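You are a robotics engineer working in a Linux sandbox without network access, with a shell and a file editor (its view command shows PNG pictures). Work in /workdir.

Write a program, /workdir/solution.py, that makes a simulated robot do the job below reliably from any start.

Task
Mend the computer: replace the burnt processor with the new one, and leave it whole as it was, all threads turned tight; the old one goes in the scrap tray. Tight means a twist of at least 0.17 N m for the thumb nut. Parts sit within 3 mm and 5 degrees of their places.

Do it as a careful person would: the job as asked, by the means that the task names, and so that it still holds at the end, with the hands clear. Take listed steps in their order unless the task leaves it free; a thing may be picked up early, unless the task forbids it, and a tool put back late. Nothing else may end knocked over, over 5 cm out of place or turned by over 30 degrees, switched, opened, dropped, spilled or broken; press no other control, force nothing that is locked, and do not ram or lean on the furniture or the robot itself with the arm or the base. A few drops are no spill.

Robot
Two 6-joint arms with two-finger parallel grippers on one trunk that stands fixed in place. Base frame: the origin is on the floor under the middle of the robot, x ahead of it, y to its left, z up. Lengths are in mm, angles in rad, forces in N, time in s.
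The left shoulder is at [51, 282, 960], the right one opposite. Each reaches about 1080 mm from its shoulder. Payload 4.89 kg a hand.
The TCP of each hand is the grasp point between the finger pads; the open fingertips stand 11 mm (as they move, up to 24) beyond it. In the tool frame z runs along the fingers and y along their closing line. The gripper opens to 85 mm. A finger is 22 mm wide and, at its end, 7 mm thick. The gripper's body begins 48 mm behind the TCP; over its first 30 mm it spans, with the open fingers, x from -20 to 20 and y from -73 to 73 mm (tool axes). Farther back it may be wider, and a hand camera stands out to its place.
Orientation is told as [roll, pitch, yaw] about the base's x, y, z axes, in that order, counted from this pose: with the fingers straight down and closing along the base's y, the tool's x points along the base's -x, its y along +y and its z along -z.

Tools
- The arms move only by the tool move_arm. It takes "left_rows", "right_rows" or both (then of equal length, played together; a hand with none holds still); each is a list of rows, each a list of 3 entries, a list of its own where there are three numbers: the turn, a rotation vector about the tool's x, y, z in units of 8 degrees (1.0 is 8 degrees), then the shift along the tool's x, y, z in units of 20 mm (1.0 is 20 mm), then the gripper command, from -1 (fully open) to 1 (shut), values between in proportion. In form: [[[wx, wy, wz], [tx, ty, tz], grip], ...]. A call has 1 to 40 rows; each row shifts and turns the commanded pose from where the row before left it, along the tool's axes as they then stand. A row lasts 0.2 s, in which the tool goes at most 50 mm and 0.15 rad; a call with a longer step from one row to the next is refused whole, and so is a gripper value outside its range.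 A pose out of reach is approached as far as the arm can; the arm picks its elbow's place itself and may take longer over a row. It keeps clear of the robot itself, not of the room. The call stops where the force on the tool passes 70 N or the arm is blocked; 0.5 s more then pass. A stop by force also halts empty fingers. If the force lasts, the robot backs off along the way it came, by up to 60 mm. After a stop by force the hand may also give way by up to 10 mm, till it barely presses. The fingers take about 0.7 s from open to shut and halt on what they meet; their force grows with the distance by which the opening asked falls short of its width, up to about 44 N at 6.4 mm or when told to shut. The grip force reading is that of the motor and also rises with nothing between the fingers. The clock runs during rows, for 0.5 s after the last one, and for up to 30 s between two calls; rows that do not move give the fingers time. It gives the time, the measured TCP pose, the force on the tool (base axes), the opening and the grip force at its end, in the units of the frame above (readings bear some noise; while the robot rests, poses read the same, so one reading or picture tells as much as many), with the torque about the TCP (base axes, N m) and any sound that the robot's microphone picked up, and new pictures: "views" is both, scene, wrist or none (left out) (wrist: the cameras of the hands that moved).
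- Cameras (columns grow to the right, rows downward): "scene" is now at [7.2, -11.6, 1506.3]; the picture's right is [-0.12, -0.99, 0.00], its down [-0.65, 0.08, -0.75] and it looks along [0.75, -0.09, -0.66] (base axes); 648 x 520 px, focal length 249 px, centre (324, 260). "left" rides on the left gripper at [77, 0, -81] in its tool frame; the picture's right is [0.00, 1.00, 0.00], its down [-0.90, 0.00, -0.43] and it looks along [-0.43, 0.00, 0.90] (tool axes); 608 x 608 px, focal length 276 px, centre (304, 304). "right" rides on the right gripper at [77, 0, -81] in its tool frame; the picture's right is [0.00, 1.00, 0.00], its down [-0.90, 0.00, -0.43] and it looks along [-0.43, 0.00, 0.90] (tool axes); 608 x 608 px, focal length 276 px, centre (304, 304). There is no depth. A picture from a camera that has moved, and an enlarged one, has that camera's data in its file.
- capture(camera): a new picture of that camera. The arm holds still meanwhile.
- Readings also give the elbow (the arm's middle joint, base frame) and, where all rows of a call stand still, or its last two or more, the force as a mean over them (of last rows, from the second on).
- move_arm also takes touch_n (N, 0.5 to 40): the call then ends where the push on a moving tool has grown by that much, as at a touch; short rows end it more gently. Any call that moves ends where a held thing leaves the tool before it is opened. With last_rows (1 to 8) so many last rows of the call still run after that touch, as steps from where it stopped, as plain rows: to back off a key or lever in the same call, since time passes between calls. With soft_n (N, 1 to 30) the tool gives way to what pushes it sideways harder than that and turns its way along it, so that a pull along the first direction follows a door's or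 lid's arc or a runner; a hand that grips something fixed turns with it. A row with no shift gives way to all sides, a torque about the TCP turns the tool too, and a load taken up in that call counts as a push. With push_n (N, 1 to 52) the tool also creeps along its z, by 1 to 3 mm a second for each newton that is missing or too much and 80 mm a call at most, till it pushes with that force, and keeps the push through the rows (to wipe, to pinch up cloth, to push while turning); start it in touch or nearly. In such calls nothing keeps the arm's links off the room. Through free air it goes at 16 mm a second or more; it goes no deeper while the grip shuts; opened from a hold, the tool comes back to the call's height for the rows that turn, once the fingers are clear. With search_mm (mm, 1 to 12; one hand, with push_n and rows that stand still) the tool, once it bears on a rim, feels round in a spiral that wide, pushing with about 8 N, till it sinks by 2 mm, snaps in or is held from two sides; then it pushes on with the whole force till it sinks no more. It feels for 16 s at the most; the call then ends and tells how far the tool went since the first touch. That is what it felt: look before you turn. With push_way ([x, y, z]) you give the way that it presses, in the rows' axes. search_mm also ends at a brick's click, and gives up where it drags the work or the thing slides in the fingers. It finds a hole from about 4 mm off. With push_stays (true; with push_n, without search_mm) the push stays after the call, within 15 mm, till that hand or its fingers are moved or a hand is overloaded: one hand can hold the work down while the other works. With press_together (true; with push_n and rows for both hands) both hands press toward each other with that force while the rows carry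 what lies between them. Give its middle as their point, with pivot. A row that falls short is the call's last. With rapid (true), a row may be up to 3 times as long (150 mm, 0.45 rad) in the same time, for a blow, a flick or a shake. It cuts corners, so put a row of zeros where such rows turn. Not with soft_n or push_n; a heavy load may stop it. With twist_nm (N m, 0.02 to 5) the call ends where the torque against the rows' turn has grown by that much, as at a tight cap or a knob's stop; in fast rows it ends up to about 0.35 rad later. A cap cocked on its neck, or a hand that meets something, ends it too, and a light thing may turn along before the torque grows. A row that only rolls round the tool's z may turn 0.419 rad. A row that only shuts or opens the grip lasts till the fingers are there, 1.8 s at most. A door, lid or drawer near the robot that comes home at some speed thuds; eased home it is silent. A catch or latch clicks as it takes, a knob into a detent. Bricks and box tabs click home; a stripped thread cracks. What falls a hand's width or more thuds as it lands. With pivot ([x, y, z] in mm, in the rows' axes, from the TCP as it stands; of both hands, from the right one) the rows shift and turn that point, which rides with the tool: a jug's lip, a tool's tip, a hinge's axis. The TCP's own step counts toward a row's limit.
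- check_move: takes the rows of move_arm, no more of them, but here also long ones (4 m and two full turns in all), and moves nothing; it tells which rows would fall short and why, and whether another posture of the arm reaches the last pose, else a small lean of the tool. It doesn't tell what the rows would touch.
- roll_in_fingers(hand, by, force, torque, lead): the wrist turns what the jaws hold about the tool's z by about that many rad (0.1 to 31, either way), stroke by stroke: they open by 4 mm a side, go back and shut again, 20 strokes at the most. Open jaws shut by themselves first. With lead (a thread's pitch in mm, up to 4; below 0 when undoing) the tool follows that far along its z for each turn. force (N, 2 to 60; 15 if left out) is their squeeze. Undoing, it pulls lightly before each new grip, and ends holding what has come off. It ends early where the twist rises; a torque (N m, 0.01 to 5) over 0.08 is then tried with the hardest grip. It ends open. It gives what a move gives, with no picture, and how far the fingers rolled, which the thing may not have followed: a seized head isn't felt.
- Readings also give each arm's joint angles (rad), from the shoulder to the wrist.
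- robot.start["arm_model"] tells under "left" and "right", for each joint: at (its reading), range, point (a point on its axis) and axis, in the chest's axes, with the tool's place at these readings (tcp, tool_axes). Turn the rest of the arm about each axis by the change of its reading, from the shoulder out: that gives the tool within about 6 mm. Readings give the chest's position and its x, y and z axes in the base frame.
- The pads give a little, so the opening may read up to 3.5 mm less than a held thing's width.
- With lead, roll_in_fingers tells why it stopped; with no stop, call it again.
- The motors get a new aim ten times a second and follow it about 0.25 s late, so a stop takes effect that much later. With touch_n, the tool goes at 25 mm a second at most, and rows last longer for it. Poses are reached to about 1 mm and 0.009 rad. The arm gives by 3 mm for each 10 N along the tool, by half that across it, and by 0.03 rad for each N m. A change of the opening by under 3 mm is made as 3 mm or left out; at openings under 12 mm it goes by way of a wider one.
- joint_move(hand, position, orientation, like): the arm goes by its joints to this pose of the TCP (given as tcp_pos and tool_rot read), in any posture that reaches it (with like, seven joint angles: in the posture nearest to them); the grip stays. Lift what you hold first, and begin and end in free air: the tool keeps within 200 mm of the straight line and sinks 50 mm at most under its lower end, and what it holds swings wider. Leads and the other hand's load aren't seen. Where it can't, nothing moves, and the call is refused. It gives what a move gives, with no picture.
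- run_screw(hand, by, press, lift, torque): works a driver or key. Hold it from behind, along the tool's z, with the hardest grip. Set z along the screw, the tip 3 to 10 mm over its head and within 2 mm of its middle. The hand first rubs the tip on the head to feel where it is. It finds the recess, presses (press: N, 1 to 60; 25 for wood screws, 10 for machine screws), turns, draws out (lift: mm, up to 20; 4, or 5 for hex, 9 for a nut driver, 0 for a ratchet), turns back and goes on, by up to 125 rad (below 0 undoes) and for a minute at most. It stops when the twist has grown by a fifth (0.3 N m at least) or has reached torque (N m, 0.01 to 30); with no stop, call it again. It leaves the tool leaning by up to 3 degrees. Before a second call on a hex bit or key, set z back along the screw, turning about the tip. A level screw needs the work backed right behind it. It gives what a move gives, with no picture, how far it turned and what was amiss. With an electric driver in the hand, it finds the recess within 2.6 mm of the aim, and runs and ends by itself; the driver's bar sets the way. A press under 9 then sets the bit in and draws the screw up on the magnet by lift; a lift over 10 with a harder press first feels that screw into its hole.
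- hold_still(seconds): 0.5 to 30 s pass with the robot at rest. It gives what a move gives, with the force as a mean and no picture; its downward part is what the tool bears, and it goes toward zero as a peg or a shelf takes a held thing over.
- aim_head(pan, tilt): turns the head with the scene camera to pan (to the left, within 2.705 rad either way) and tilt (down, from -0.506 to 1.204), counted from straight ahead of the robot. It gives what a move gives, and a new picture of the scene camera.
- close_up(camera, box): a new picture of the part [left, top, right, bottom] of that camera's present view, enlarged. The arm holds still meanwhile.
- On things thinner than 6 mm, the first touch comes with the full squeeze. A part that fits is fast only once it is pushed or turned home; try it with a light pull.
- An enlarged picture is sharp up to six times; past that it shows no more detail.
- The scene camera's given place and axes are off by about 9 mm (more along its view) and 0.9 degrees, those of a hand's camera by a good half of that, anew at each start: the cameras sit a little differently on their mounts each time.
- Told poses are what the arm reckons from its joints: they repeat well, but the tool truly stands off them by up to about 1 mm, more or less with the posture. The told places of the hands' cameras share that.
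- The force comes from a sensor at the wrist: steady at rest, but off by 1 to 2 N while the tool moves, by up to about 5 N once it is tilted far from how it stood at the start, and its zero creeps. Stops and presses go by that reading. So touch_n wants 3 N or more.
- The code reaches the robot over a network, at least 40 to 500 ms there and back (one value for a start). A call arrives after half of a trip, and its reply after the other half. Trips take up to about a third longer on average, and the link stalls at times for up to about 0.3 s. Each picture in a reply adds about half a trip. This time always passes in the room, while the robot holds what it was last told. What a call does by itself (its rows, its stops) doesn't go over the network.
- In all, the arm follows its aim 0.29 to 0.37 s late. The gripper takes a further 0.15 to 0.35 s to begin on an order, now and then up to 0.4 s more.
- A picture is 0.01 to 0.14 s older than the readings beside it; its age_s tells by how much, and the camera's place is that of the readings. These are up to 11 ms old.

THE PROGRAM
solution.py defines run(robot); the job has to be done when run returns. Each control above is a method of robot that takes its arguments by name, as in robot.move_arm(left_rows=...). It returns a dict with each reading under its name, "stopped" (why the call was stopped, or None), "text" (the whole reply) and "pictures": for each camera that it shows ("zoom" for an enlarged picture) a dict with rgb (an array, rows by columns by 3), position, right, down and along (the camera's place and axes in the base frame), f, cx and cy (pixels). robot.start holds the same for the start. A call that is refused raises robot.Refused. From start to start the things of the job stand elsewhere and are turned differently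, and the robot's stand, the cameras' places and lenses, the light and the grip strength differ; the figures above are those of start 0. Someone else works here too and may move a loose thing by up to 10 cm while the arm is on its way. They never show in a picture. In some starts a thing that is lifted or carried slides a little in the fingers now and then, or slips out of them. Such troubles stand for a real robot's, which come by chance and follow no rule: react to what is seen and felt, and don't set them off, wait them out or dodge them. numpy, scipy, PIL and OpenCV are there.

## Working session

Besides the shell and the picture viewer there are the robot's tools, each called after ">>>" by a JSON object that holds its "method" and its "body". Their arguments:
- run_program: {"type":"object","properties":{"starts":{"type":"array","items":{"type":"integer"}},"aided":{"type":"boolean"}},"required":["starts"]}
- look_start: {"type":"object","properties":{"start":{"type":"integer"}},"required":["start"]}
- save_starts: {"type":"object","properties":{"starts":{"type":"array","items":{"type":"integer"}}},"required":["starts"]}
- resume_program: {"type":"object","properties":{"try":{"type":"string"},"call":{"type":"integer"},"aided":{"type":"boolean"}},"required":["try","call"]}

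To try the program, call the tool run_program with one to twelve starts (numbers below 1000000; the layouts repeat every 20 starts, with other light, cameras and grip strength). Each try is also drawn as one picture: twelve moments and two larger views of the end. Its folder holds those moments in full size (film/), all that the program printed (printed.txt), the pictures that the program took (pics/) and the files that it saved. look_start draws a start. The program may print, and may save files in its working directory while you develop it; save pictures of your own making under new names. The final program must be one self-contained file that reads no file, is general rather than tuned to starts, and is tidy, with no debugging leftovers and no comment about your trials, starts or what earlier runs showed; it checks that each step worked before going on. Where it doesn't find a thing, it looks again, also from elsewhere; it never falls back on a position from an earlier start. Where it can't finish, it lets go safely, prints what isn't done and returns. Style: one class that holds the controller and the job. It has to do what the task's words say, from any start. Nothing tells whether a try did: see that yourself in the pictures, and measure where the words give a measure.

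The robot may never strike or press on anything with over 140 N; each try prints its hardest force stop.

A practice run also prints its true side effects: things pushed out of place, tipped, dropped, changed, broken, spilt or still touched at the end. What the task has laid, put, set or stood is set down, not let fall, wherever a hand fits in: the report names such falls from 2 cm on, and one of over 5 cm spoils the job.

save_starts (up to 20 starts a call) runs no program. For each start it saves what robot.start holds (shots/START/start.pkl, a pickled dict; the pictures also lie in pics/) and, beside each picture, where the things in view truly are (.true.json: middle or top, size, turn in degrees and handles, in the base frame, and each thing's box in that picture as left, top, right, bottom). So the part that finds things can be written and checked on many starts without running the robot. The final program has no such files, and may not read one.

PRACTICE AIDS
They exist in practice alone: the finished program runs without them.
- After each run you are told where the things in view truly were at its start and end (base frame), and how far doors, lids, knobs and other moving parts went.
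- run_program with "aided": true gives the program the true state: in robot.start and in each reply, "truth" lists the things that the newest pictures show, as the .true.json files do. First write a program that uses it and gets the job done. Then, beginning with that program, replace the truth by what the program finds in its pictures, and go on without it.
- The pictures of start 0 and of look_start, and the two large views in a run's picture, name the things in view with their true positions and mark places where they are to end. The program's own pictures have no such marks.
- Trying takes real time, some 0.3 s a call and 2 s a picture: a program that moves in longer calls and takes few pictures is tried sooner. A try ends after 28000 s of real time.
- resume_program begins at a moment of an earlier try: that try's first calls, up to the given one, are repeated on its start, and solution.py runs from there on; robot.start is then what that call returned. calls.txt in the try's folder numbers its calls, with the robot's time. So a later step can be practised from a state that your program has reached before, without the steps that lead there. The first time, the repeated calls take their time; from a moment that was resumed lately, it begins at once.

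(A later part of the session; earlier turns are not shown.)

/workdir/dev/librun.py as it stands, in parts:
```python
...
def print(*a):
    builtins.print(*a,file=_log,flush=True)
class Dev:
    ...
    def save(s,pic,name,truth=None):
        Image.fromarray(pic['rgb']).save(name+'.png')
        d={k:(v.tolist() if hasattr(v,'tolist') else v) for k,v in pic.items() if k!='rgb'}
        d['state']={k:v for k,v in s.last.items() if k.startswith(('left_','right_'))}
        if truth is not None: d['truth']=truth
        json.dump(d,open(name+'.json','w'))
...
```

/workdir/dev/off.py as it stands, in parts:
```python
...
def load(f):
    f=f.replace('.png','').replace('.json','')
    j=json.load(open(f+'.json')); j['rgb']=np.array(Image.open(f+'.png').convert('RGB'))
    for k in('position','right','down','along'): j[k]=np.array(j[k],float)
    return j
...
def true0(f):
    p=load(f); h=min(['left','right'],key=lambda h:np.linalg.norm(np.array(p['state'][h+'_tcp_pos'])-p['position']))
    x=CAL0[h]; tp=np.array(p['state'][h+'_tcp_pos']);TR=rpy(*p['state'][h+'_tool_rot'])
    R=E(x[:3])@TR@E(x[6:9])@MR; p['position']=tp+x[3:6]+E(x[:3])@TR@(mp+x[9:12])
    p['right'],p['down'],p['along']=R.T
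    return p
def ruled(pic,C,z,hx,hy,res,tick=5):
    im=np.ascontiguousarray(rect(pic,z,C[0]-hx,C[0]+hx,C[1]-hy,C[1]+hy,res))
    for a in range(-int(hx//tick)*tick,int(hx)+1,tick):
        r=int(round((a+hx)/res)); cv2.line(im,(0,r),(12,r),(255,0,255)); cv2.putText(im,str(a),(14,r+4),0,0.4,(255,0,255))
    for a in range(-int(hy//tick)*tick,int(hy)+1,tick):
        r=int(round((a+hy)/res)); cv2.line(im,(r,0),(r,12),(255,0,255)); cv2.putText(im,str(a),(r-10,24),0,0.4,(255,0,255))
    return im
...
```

View /workdir/start0/pics/000_scene.png

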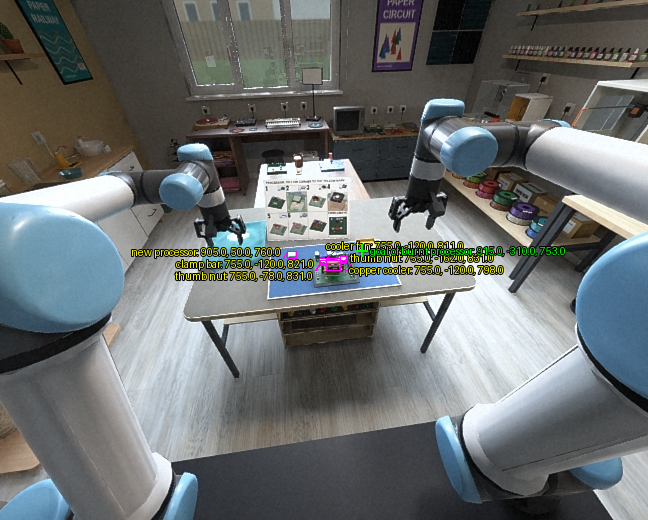

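```bash
cd /workdir; cat dev/mont.py dev/librun.py | head -40; for d in 002 003 005 006 009 010; do echo $d; ls runs/${d}_start0 | grep png | tr '\n' ' '; echo; done; ls runs/007_start10 | grep png | tr '\n' ' '; cat dev/e6.py; cat dev/a3.py
```

```text
import sys
from PIL import Image, ImageDraw
def mont(files,out='/tmp/m.png',w=450,cols=4):
    ims=[Image.open(f).convert('RGB') for f in files]
    h=max(int(w*i.height/i.width) for i in ims)
    cols=min(cols,len(ims))
    M=Image.new('RGB',(cols*w,((len(ims)+cols-1)//cols)*h))
    for k,(i,f) in enumerate(zip(ims,files)):
        i=i.resize((w,int(w*i.height/i.width)),Image.LANCZOS)
        ImageDraw.Draw(i).text((3,3),'/'.join(f.split('/')[-2:]),fill=(255,255,0))
        M.paste(i,((k%cols)*w,(k//cols)*h))
    M.save(out)
if __name__=='__main__':
    mont(sys.argv[3:],w=int(sys.argv[1]),cols=int(sys.argv[2]))
import numpy as np, cv2, json, pickle, time
from scipy.spatial.transform import Rotation as Rot
from PIL import Image
R0=np.diag([-1.,1,-1])
def rpy(r,p,y): return Rot.from_euler('xyz',[r,p,y]).as_matrix()@R0
def G(o): return 1-2*o/85.
_log=open('log.txt','w')
import builtins
def print(*a):
    builtins.print(*a,file=_log,flush=True)
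class Dev:
    def __init__(s,robot):
        s.r=robot; s.last=robot.start; s.n=0; s.w0=time.time()
        s.grip={h:float(np.clip(G(s.last[h+'_opening']),-1,1)) for h in('left','right')}
        s.cmd={h:s.pose(h) for h in('left','right')}
    def pose(s,h):
        return np.array(s.last[h+'_tcp_pos'],float), rpy(*s.last[h+'_tool_rot'])
    def sync(s,h): s.cmd[h]=s.pose(h)
    def rows(s,h,p,R,g=None,step=40,astep=0.14):
        p0,Rc=s.cmd[h]
        if g is None: g=s.grip[h]
        p=np.array(p,float)
        rv=Rot.from_matrix(Rc.T@R).as_rotvec()
        n=int(max(1,np.ceil(np.linalg.norm(p-p0)/step),np.ceil(np.linalg.norm(rv)/astep)))
        out=[]
        for i in range(n):
002
a_manual.png a_scene.png b_top.png b_top_z.png c_top.png c_top_z.png d_front.png d_front_z.png e_side.png e_side_z.png f_manual.png film.png g_cpu.png g_cpu_z.png 
003
film.png fing_0.png fing_24.png fing_40.png fing_56.png fing_70.png fing_85.png nut_0.png nut_1.png nut_before.png nut_before_z.png 
005
film.png nA_0.png nA_1.png nA_2.png nA_3.png nA_4.png nA_5.png nA_6.png nA_down.png nB_0.png nB_1.png nB_2.png nB_3.png nB_4.png nB_5.png nB_6.png nB_down.png 
006
bar_a.png bar_b.png bar_down.png bar_grip.png bar_held.png cooler_a.png cooler_b.png cooler_down.png cooler_grip.png cooler_held.png cpu_a.png cpu_b.png fan_a.png fan_b.png fan_down.png fan_grip.png fan_held.png film.png 
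009
bar_hover.png bar_in.png cooler_hover.png cooler_in.png fan_hover.png fan_in.png fan_rel.png film.png new_grip.png new_hover.png new_in.png new_in2.png new_over.png new_wide.png newin_a.png newin_b.png nut_hover.png nut_in.png old_above.png old_down.png old_grip.png old_held.png sock_a.png sock_b.png tray_wide.png 
010
film.png on_0.png on_1.png on_2.png on_3.png on_4.png on_5.png on_6.png tight_14.png tight_19.png tight_24.png tight_29.png tight_4.png tight_9.png 
cal_left_0.png cal_left_1.png cal_left_2.png cal_left_3.png cal_left_4.png cal_left_5.png cal_left_6.png cal_left_7.png cal_right_0.png cal_right_1.png cal_right_2.png cal_right_3.png cal_right_4.png cal_right_5.png cal_right_6.png cal_right_7.png film.png scene.png scene2.png scene_z.png top_left.png top_right.png def run(robot):
    d=Dev(robot)
    T={t['name']:t for t in robot.start['truth']}
    C=np.array(T['clamp bar']['centre'])
    r=robot.aim_head(pan=0,tilt=0.75); d.save(r['pictures']['scene'],'scene',r['truth'])
    for h,s in(('right',-1),('left',1)):
        P=np.array([C[0]+20,C[1]+s*150,930])
        k=0
        for dp,ang in [((0,0,0),(0,0,-2.1)),((0,0,0),(0,0,-0.7)),((0,0,0),(0,0,0.7)),((0,0,0),(0,0,2.1)),((-80,s*60,-60),(0,0,0)),((0,s*30,-100),(0,0,-s*1.571)),((-30,0,-30),(0,-0.45,0))]:
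            if k==0: 
                d.go(h,P,rpy(0,0,0))
            d.go(h,P+dp+[0,0,4],rpy(*ang)); d.go(h,P+dp)
            d.snap(h,'cal_%s_%d'%(h,k)); k+=1
        d.go(h,[C[0],C[1]-s*20,915],rpy(0,0,-s*1.571))
        d.snap(h,'cal_%s_%d'%(h,k))
        d.snap(h,'top_%s'%h,boxat(d.reply['pictures'][h],C+[0,0,10],110))
        d.go(h,[620,s*350,1000],rpy(0,0,0))
    r=robot.aim_head(pan=0,tilt=0.75); d.save(r['pictures']['scene'],'scene2',r['truth'])
    d.snap('scene','scene_z',boxat(r['pictures']['scene'],[C[0]+60,C[1],750],100))
    print('wall',time.time()-d.w0)
exec(open('/workdir/dev/off.py').read())
# height map by plane sweep between two calibrated views
def sweep(f1,f2,C,hx,hy,zs,res=0.1):
    a,b=true0(f1),true0(f2); out=[]
    for z in zs:
        g=[]
        for p in(a,b):
            im=rect(p,z,C[0]-hx,C[0]+hx,C[1]-hy,C[1]+hy,res).astype(np.float32)
            im=cv2.GaussianBlur(im,(0,0),1.5)
            g.append(np.sqrt((cv2.Sobel(im,-1,1,0)**2+cv2.Sobel(im,-1,0,1)**2).sum(-1)))
        out.append(np.corrcoef(g[0].ravel(),g[1].ravel())[0,1])
    return zs[int(np.argmax(out))],round(max(out),2)
r='runs/006_start0/'
zs=np.arange(755,785,0.1)
for n,C,hx,hy in[('pcb',(755-32,-120+32),9,9),('lid',(755+10,-120),3,12),('substrate',(755-18.3,-120+15),1.2,3),('wall+y',(755,-120+24),1.7,15),('wallcorner',(755+24,-120-24),2,2),('wallgap',(755-23.5,-120+12),2,2),('standoff',(755,-120+42),7,7)]:
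    print(n,sweep(r+'cpu_a',r+'cpu_b',C,hx,hy,zs))
zs=np.arange(800,842,0.1)
for n,f,C,hx,hy in[('stud','fan',(755,-78),2.6,2.6),('tube','fan',(755+6,-78),3,5),('hub','fan',(755,-120),10.3,10.3),('fanhole','fan',(755-20.5,-120+20.5),4,4),('rim','cooler',(755-27,-120+21),2.5,2.5),('fin','cooler',(755-24,-120+27),2,2),('bar','bar',(755,-120+50),9,3)]:
    print(n,sweep(r+f+'_a',r+f+'_b',C,hx,hy,zs))
ims=[ruled(true0(r+'cpu_a'),(755,-120),777,30,30,0.075),ruled(true0(r+'cpu_b'),(755,-120),777,30,30,0.075)]
Image.fromarray(np.hstack(ims)).save('/tmp/m.png')
```

```bash
cd /workdir; python3 dev/mont.py 500 3 runs/007_start10/top_right.png runs/007_start10/top_left.png runs/007_start10/scene_z.png runs/007_start15/top_right.png runs/007_start28/top_left.png runs/007_start28/scene_z.png
```

```text
(no output)
```

View /tmp/m.png

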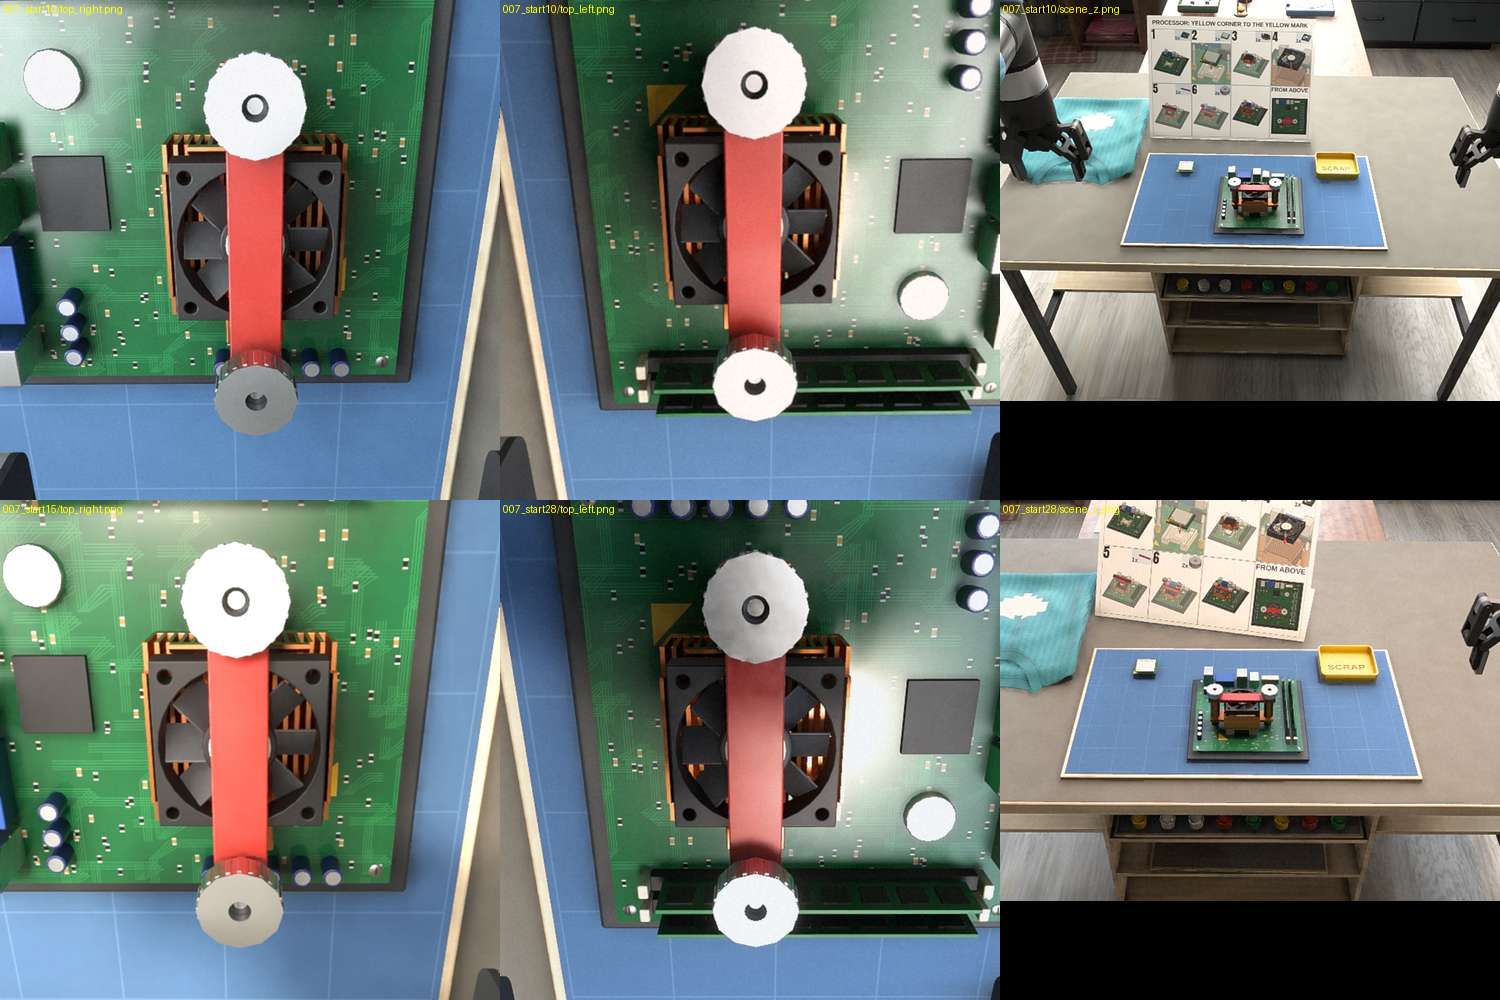

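```bash
cd /workdir; r=runs/006_start0; python3 dev/mont.py 380 5 $r/bar_a.png $r/bar_b.png $r/bar_grip.png $r/bar_held.png $r/bar_down.png $r/fan_a.png $r/fan_b.png $r/fan_grip.png $r/fan_held.png $r/fan_down.png $r/cooler_a.png $r/cooler_b.png $r/cooler_grip.png $r/cooler_held.png $r/cooler_down.png; cp /tmp/m.png /tmp/m1.png; r=runs/009_start0; python3 dev/mont.py 380 5 runs/006_start0/cpu_a.png $r/old_grip.png $r/old_held.png $r/old_down.png $r/tray_wide.png $r/sock_a.png $r/sock_b.png $r/new_wide.png $r/new_hover.png $r/new_grip.png $r/new_over.png $r/newin_a.png $r/cooler_hover.png $r/bar_hover.png $r/nut_hover.png
```

```text
(no output)
```

View /tmp/m1.png

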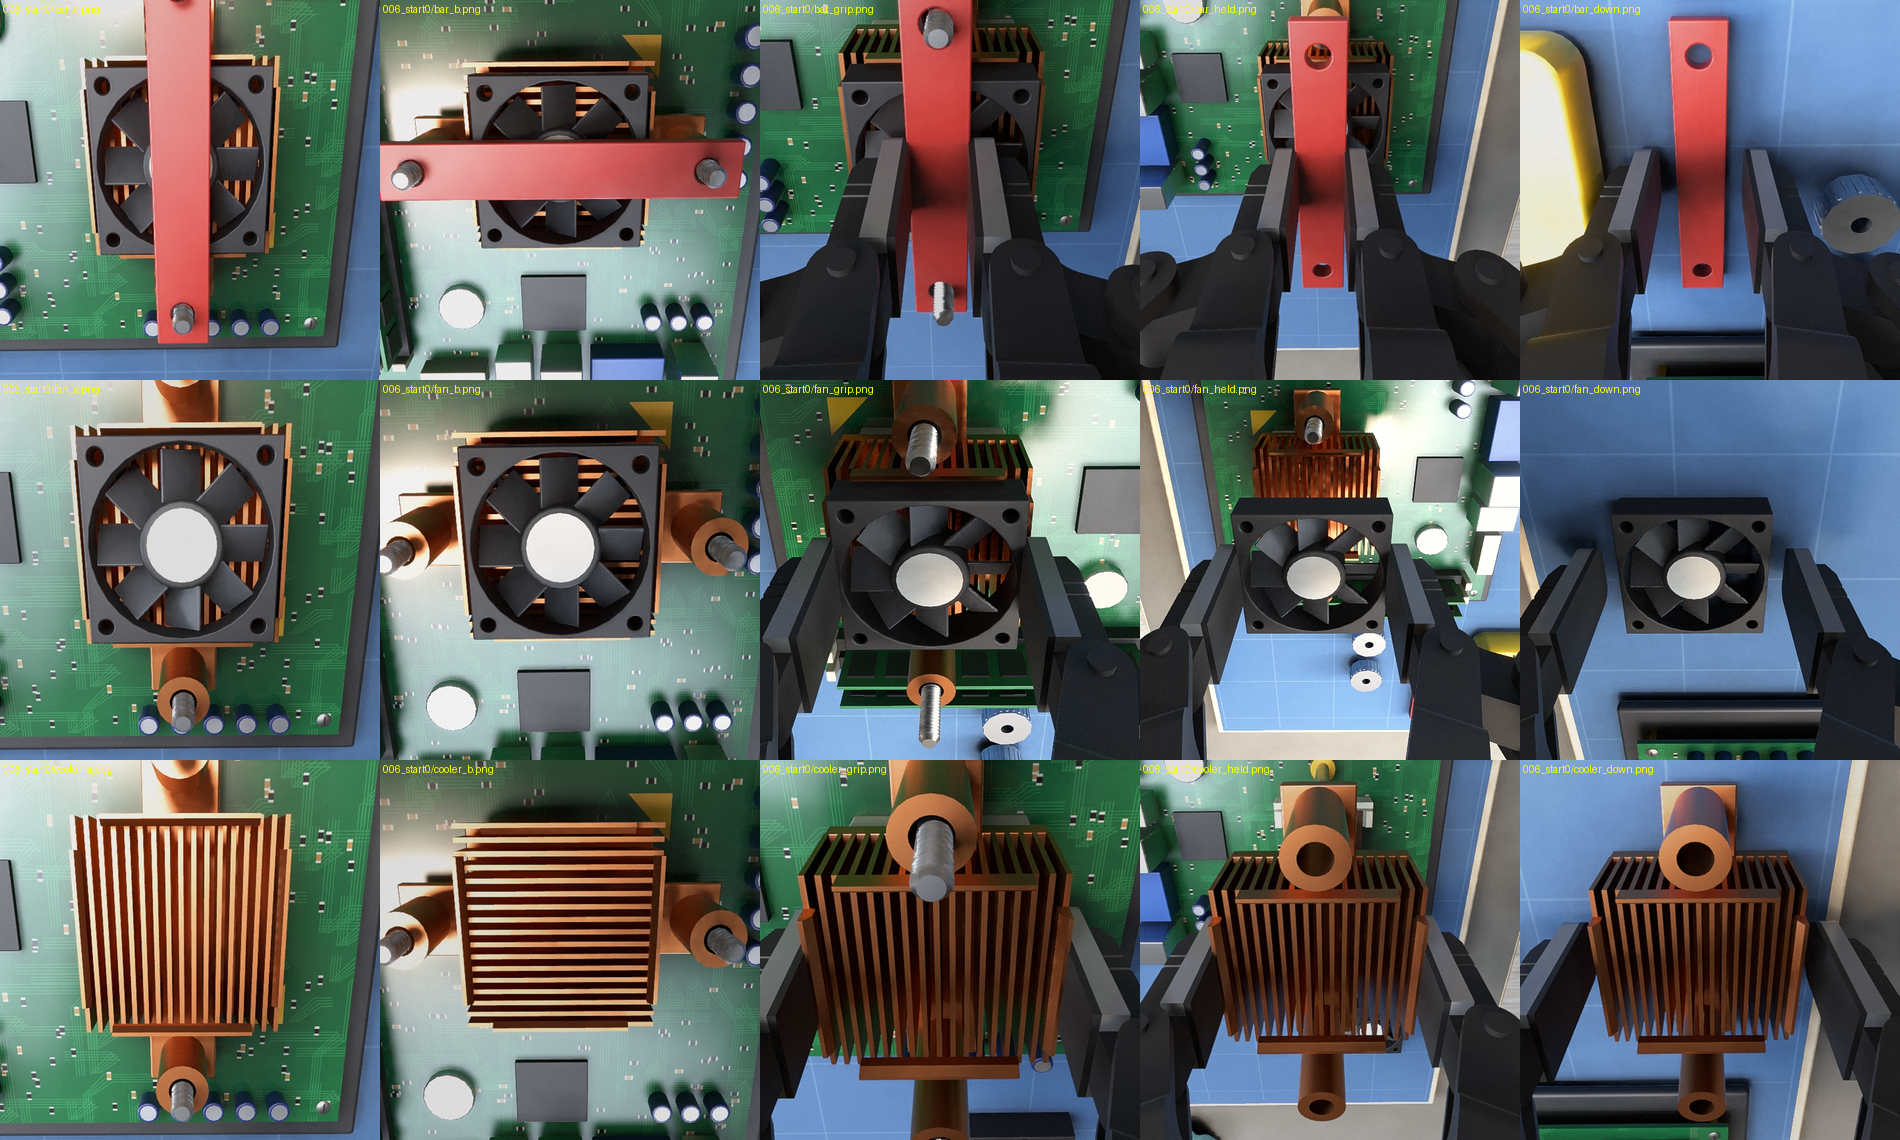

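View /tmp/m.png

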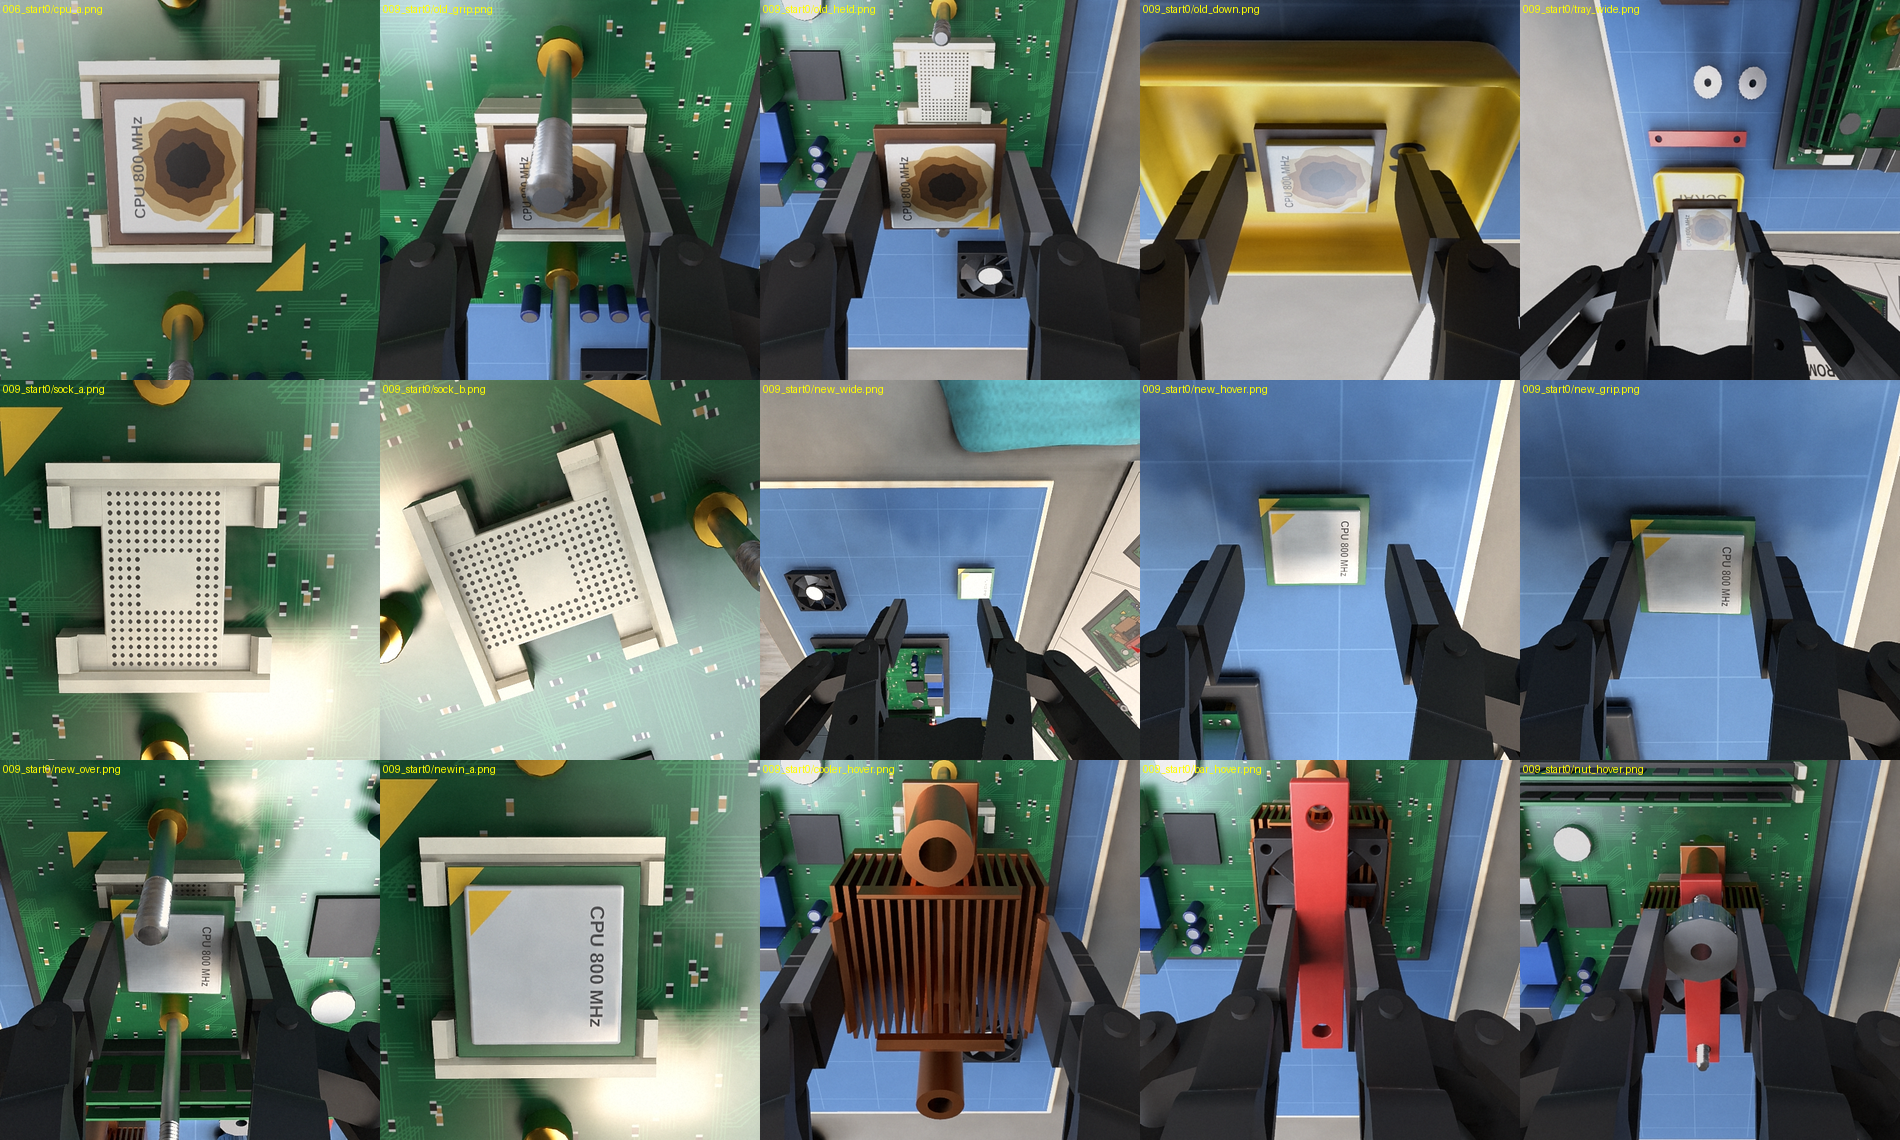

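```bash
cd /workdir; ls runs/010_start0/pics | head -5; ls runs/010_start0/pics | wc -l; cat dev/e8.py; cut -c1-230 runs/010_start0/log.txt | sed -n '1,200p' | awk 'NR<8 || (NR>24 && NR<52)'; python3 - <<'E'
import json,glob
for h in('left','right'):
  for k in (0,1,2,3,6):
    j=json.load(open(f'runs/007_start10/cal_{h}_{k}.json'))['state'];print(h,j[h+'_tcp_pos'],j[h+'_tool_rot'],j[h+'_joint angles'])
E
```

```text
344_zoom.json
344_zoom.png
349_zoom.json
349_zoom.png
356_zoom.json
28
BOX=[154,220,454,520]
def run(robot):
    robot.start.update(robot.hold_still(seconds=0.5)); d=Dev(robot); h='right'
    d.grip[h]=1
    p=np.array([754.5,-161.9,857.0]); R=rpy(0,0,np.pi/2)
    d.go(h,p,R)
    j=d.last[h+'_joint angles'][6]
    turn(d,h,-2.8-j)
    for k in range(10):
        turn(d,h,5.6,twist_nm=0.1)
        print(d.last['stopped'],d.last['right_wrist_torque'])
        d.snap(h,'on_%d'%k,BOX,tr=['nut'])
        if d.last['stopped']: break
        d.setgrip(h,G(34))
        p=p-[0,0,0.9]
        d.go(h,p)
        turn(d,h,-5.6)
        d.setgrip(h,1)
    d.last=robot.hold_still(seconds=0.5); d.show(h,'hold')
    d.setgrip(h,G(34)); j=d.last[h+'_joint angles'][6]
    turn(d,h,-2.0-j); d.last=robot.hold_still(seconds=0.5); d.show(h,'zero'); d.setgrip(h,1)
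    for k in range(30):
        turn(d,h,0.06,step=0.03)
        if k%5==4: d.snap(h,'tight_%d'%k,BOX,tr=['nut'])
    print('wall',time.time()-d.w0)
 go [ 754.5 -161.9  857. ] |t 464.5 p [754.4, -162.5, 857.6] r [0.0, 0.003, 1.576] F [-0.9, -3.2, 0.0] Tz -0.03 o 23.5 gf 43.9 stop 
turn -1.40 j6=-2.78 |t 466.0 p [754.4, -162.0, 857.0] r [0.0, -0.002, 2.957] F [-0.5, -3.0, 0.7] Tz -0.49 o 24.4 gf 43.7 stop 
turn 5.60 j6=2.80 |t 470.4 p [754.2, -162.1, 856.0] r [-0.002, 0.002, -2.626] F [-0.6, -3.2, -1.7] Tz -0.01 o 24.1 gf 43.9 stop 
None [-0.15, 0.02, -0.01]
   T ['thumb nut', [790.0, -300.0, 756.0], [25.0, 24.0, 15.0], -96.0, 0, [749.0, 764.0]]
   T ['thumb nut', [755.0, -162.0, 836.0], [25.0, 24.0, 15.0], -44.0, 0, [829.0, 844.0]]
 grip 0.20 |t 472.0 p [754.3, -161.1, 857.2] r [-0.003, 0.002, -2.628] F [-0.6, -0.4, -0.1] Tz -0.03 o 33.9 gf 0.0 stop 
turn -5.60 j6=-2.80 |t 499.1 p [754.4, -160.9, 854.5] r [-0.005, 0.005, 2.972] F [0.0, -0.5, -0.8] Tz -0.03 o 33.9 gf 0.1 stop 
 grip 1.00 |t 500.4 p [754.1, -161.6, 854.7] r [-0.003, 0.005, 2.972] F [-0.9, -3.3, -0.4] Tz -0.01 o 24.1 gf 43.5 stop 
turn 5.60 j6=2.81 |t 503.9 p [754.3, -161.5, 853.7] r [0.002, 0.0, -2.632] F [-0.8, -3.3, -0.1] Tz 0.0 o 24.1 gf 43.5 stop 
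None [0.05, 0.12, 0.0]
   T ['thumb nut', [790.0, -300.0, 756.0], [25.0, 24.0, 15.0], -96.0, 0, [749.0, 764.0]]
   T ['thumb nut', [755.0, -162.0, 833.0], [25.0, 24.0, 15.0], 66.0, 0, [826.0, 841.0]]
 grip 0.20 |t 505.7 p [754.6, -160.7, 854.9] r [0.004, 0.0, -2.634] F [-0.2, -0.4, -0.5] Tz -0.03 o 33.9 gf 0.1 stop 
 go [ 754.5 -161.9  853.4] |t 506.6 p [754.5, -160.6, 853.9] r [0.004, 0.0, -2.634] F [-0.2, -0.8, -0.7] Tz -0.03 o 33.9 gf 0.1 stop 
turn -5.60 j6=-2.79 |t 510.1 p [754.5, -160.5, 853.7] r [-0.003, 0.0, 2.969] F [-0.6, -0.4, -0.8] Tz -0.02 o 33.9 gf 0.0 stop 
 grip 1.00 |t 511.4 p [754.3, -161.6, 853.7] r [0.0, 0.0, 2.969] F [-1.0, -2.7, -0.1] Tz -0.02 o 24.1 gf 44.2 stop 
turn 5.60 j6=2.81 |t 515.4 p [754.5, -161.4, 852.9] r [0.0, -0.002, -2.636] F [0.0, -4.1, -0.4] Tz 0.0 o 24.1 gf 43.8 stop 
None [0.1, 0.08, 0.0]
   T ['thumb nut', [790.0, -300.0, 756.0], [25.0, 24.0, 15.0], -96.0, 0, [749.0, 764.0]]
   T ['thumb nut', [755.0, -162.0, 833.0], [25.0, 24.0, 15.0], 102.0, 0, [825.0, 840.0]]
 grip 0.20 |t 516.9 p [754.5, -161.2, 854.1] r [0.002, 0.003, -2.632] F [0.2, -0.3, -0.9] Tz -0.03 o 33.9 gf 0.0 stop 
 go [ 754.5 -161.9  852.5] |t 517.9 p [754.5, -161.2, 852.8] r [0.002, 0.003, -2.632] F [0.1, -0.4, -1.0] Tz -0.02 o 33.9 gf 0.2 stop 
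turn -5.60 j6=-2.80 |t 521.4 p [754.7, -161.1, 852.4] r [-0.005, 0.0, 2.97] F [-0.2, 0.0, -0.7] Tz -0.02 o 33.9 gf 0.1 stop 
 grip 1.00 |t 522.9 p [754.6, -161.6, 852.5] r [-0.003, 0.0, 2.97] F [-0.9, -1.8, -0.2] Tz -0.02 o 24.1 gf 43.7 stop 
turn 5.60 j6=2.81 |t 526.5 p [754.4, -161.5, 851.7] r [0.0, 0.0, -2.635] F [0.2, -4.2, -0.3] Tz 0.01 o 24.1 gf 44.2 stop 
None [0.09, 0.14, 0.01]
   T ['thumb nut', [790.0, -300.0, 756.0], [25.0, 24.0, 15.0], -96.0, 0, [749.0, 764.0]]
   T ['thumb nut', [755.0, -162.0, 832.0], [25.0, 24.0, 15.0], 138.0, 0, [824.0, 839.0]]
 grip 0.20 |t 528.9 p [754.4, -161.5, 851.7] r [0.002, 0.002, -2.639] F [-0.2, -0.2, -0.7] Tz -0.02 o 33.9 gf 0.1 stop 
 go [ 754.5 -161.9  851.6] |t 529.8 p [754.8, -160.6, 851.8] r [0.002, 0.002, -2.63] F [-0.4, -0.1, -0.7] Tz -0.01 o 33.9 gf 0.1 stop 
turn -5.60 j6=-2.79 |t 533.3 p [754.6, -161.0, 851.6] r [-0.003, 0.0, 2.967] F [-0.1, 0.0, -0.5] Tz -0.03 o 33.9 gf 0.0 stop 
 grip 1.00 |t 534.6 p [754.4, -161.4, 851.5] r [0.0, 0.0, 2.967] F [-0.8, -1.7, 0.3] Tz -0.01 o 24.1 gf 43.6 stop 
turn 5.60 j6=1.33 |t 538.0 p [754.4, -161.5, 851.1] r [-0.002, -0.001, -1.154] F [-1.6, -1.0, 0.2] Tz -0.16 o 23.5 gf 43.5 stop stopped in row 12 (right hand): the torque grew by the amount asked; the commanded pose is now the mea
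left [824.6, 179.9, 930.0] [-0.004, -0.002, -2.094] [0.136, 0.81, 0.0, 0.969, 1.773, 1.571, -1.958]
left [825.0, 179.8, 930.6] [-0.001, -0.002, -0.7] [0.136, 0.806, 0.0, 0.974, 1.78, 1.569, -0.564]
left [824.7, 179.6, 930.9] [0.0, -0.004, 0.698] [0.138, 0.806, 0.0, 0.974, 1.782, 1.573, 0.836]
left [824.6, 179.5, 930.7] [0.0, -0.003, 2.098] [0.138, 0.808, 0.0, 0.969, 1.775, 1.574, 2.236]
left [795.7, 180.0, 901.2] [0.002, -0.45, 0.0] [0.164, 0.632, 0.0, 1.557, 2.632, 1.644, 0.148]
right [825.1, -120.5, 930.5] [-0.002, -0.002, -2.1] [0.209, 0.867, 0.0, 0.864, 1.728, 1.571, 2.307]
right [825.1, -120.6, 930.2] [0.0, -0.002, -0.7] [0.209, 0.866, 0.0, 0.867, 1.733, 1.571, 0.909]
right [825.1, -120.7, 930.7] [0.002, -0.002, 0.7] [0.208, 0.866, 0.0, 0.867, 1.733, 1.567, -0.49]
right [825.5, -120.6, 930.1] [0.003, -0.004, 2.1] [0.208, 0.869, 0.0, 0.86, 1.726, 1.569, -1.892]
right [795.2, -120.5, 901.1] [0.0, -0.452, 0.003] [0.25, 0.677, 0.0, 1.475, 2.592, 1.679, 0.223]
```

```bash
cd /workdir; cat > dev/a4.py <<'E'
exec(open('/workdir/dev/off.py').read())
r='runs/006_start0/'
C=(755.4,-120)
ims=[ruled(true0(r+'cooler_a'),C,808,36,54,0.12),ruled(true0(r+'fan_a'),C,817,36,54,0.12)]
ims2=[ruled(true0(r+'cooler_b'),C,808,36,54,0.12),ruled(true0('runs/009_start0/sock_a'),C,776.5,36,54,0.12)]
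Image.fromarray(np.vstack([np.hstack(ims),np.hstack(ims2)])).save('/tmp/m.png')
E
python3 dev/a4.py
```

```text
(no output)
```

View /tmp/m.png

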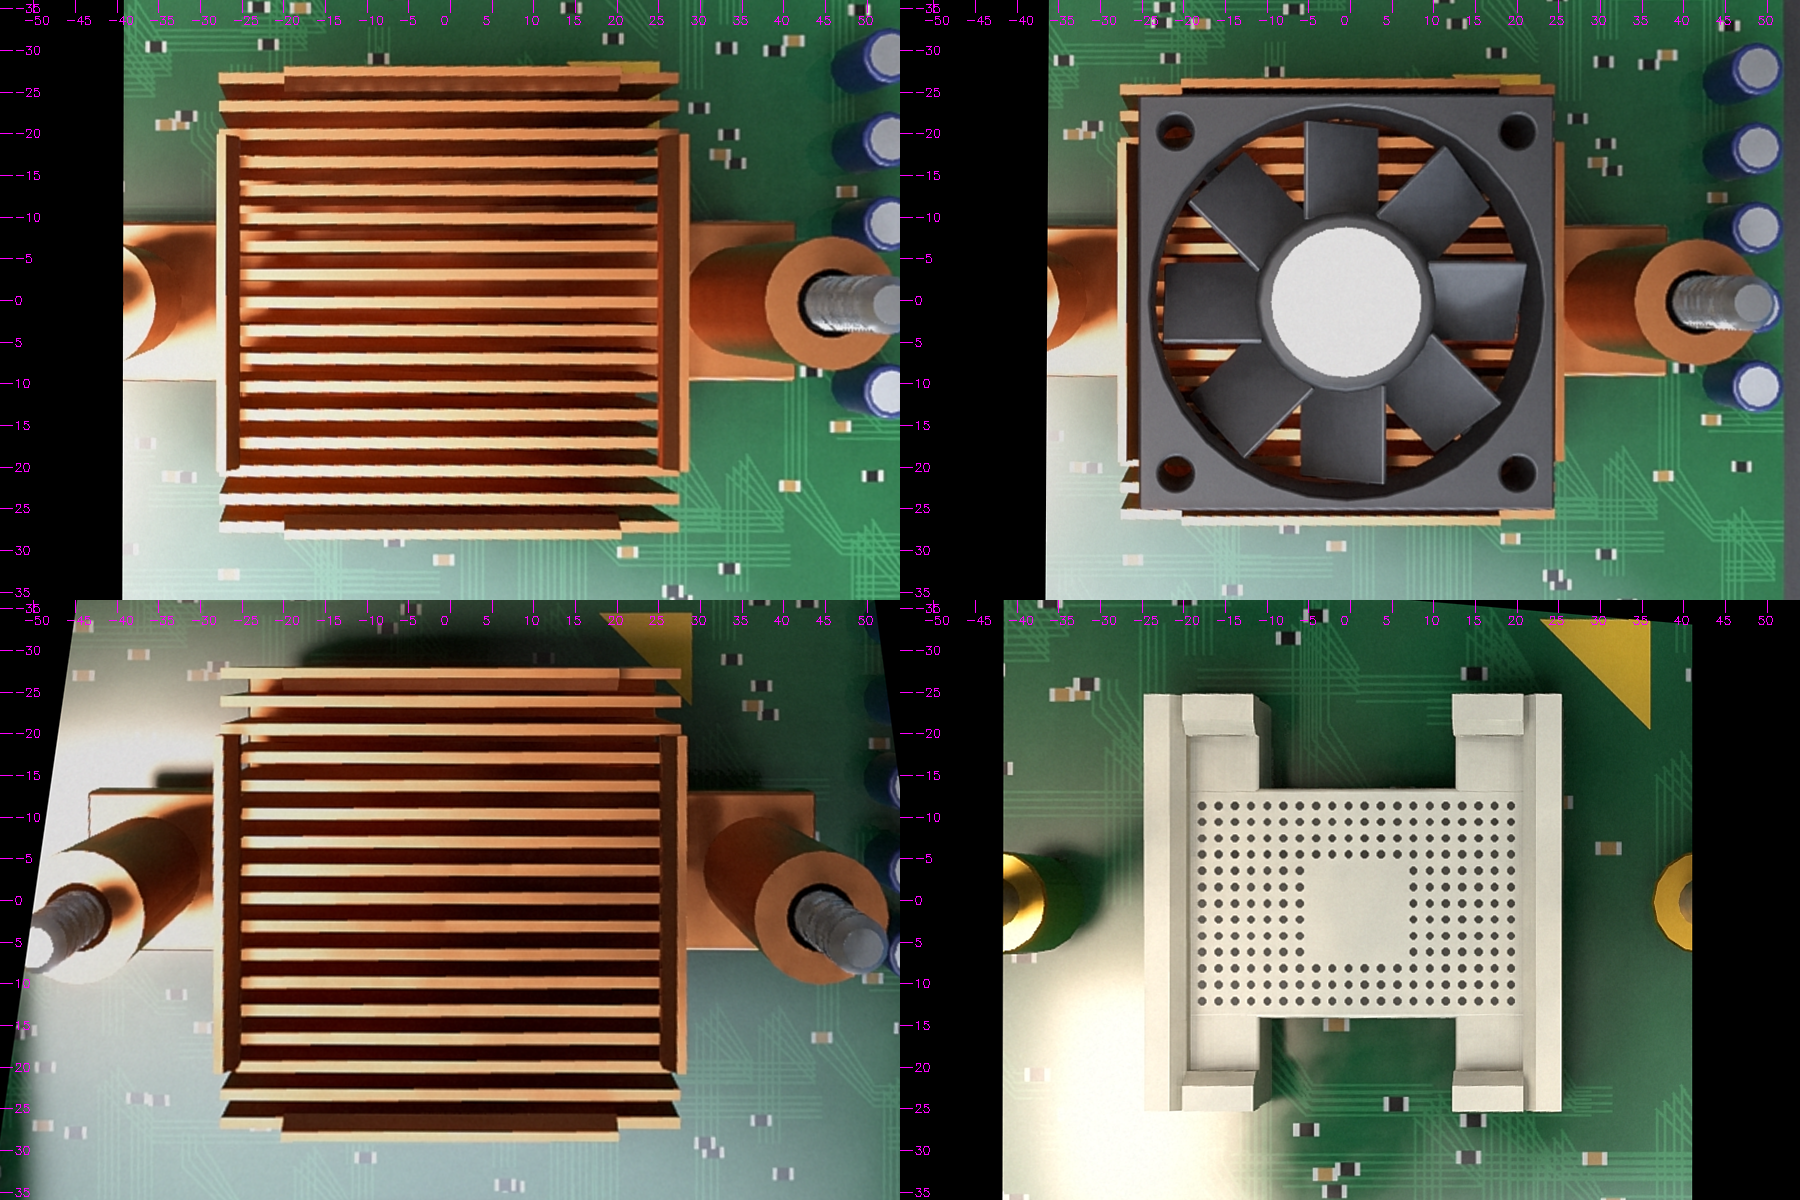

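```bash
cd /workdir; cat > dev/a4.py <<'E'
exec(open('/workdir/dev/off.py').read())
r='runs/007_start0/'
C=(755.4,-120)
ims=[ruled(true0(r+'cal_right_7'),(C[0],C[1]),765,130,130,0.3,10),ruled(true0(r+'cal_left_7'),C,765,130,130,0.3,10)]
ims2=[ruled(true0(r+'cal_right_3'),(915.4,-310),771,65,65,0.15,10),ruled(true0(r+'cal_left_3'),(905.4,50),760,65,65,0.15,10)]
Image.fromarray(np.vstack([np.hstack(ims),np.hstack(ims2)])).save('/tmp/m.png')
for f in ('cal_right_7','cal_left_7','cal_right_3','cal_left_3'): print(true0(r+f)['position']-[*C,0])
E
python3 dev/a4.py
```

```text
[ -2.46190698 -50.35186    989.9121643 ]
[  5.3710308   56.94812599 996.18903974]
[  54.00126611 -212.6761405  1004.19268362]
[  54.72228955   81.09324603 1009.64396328]
```

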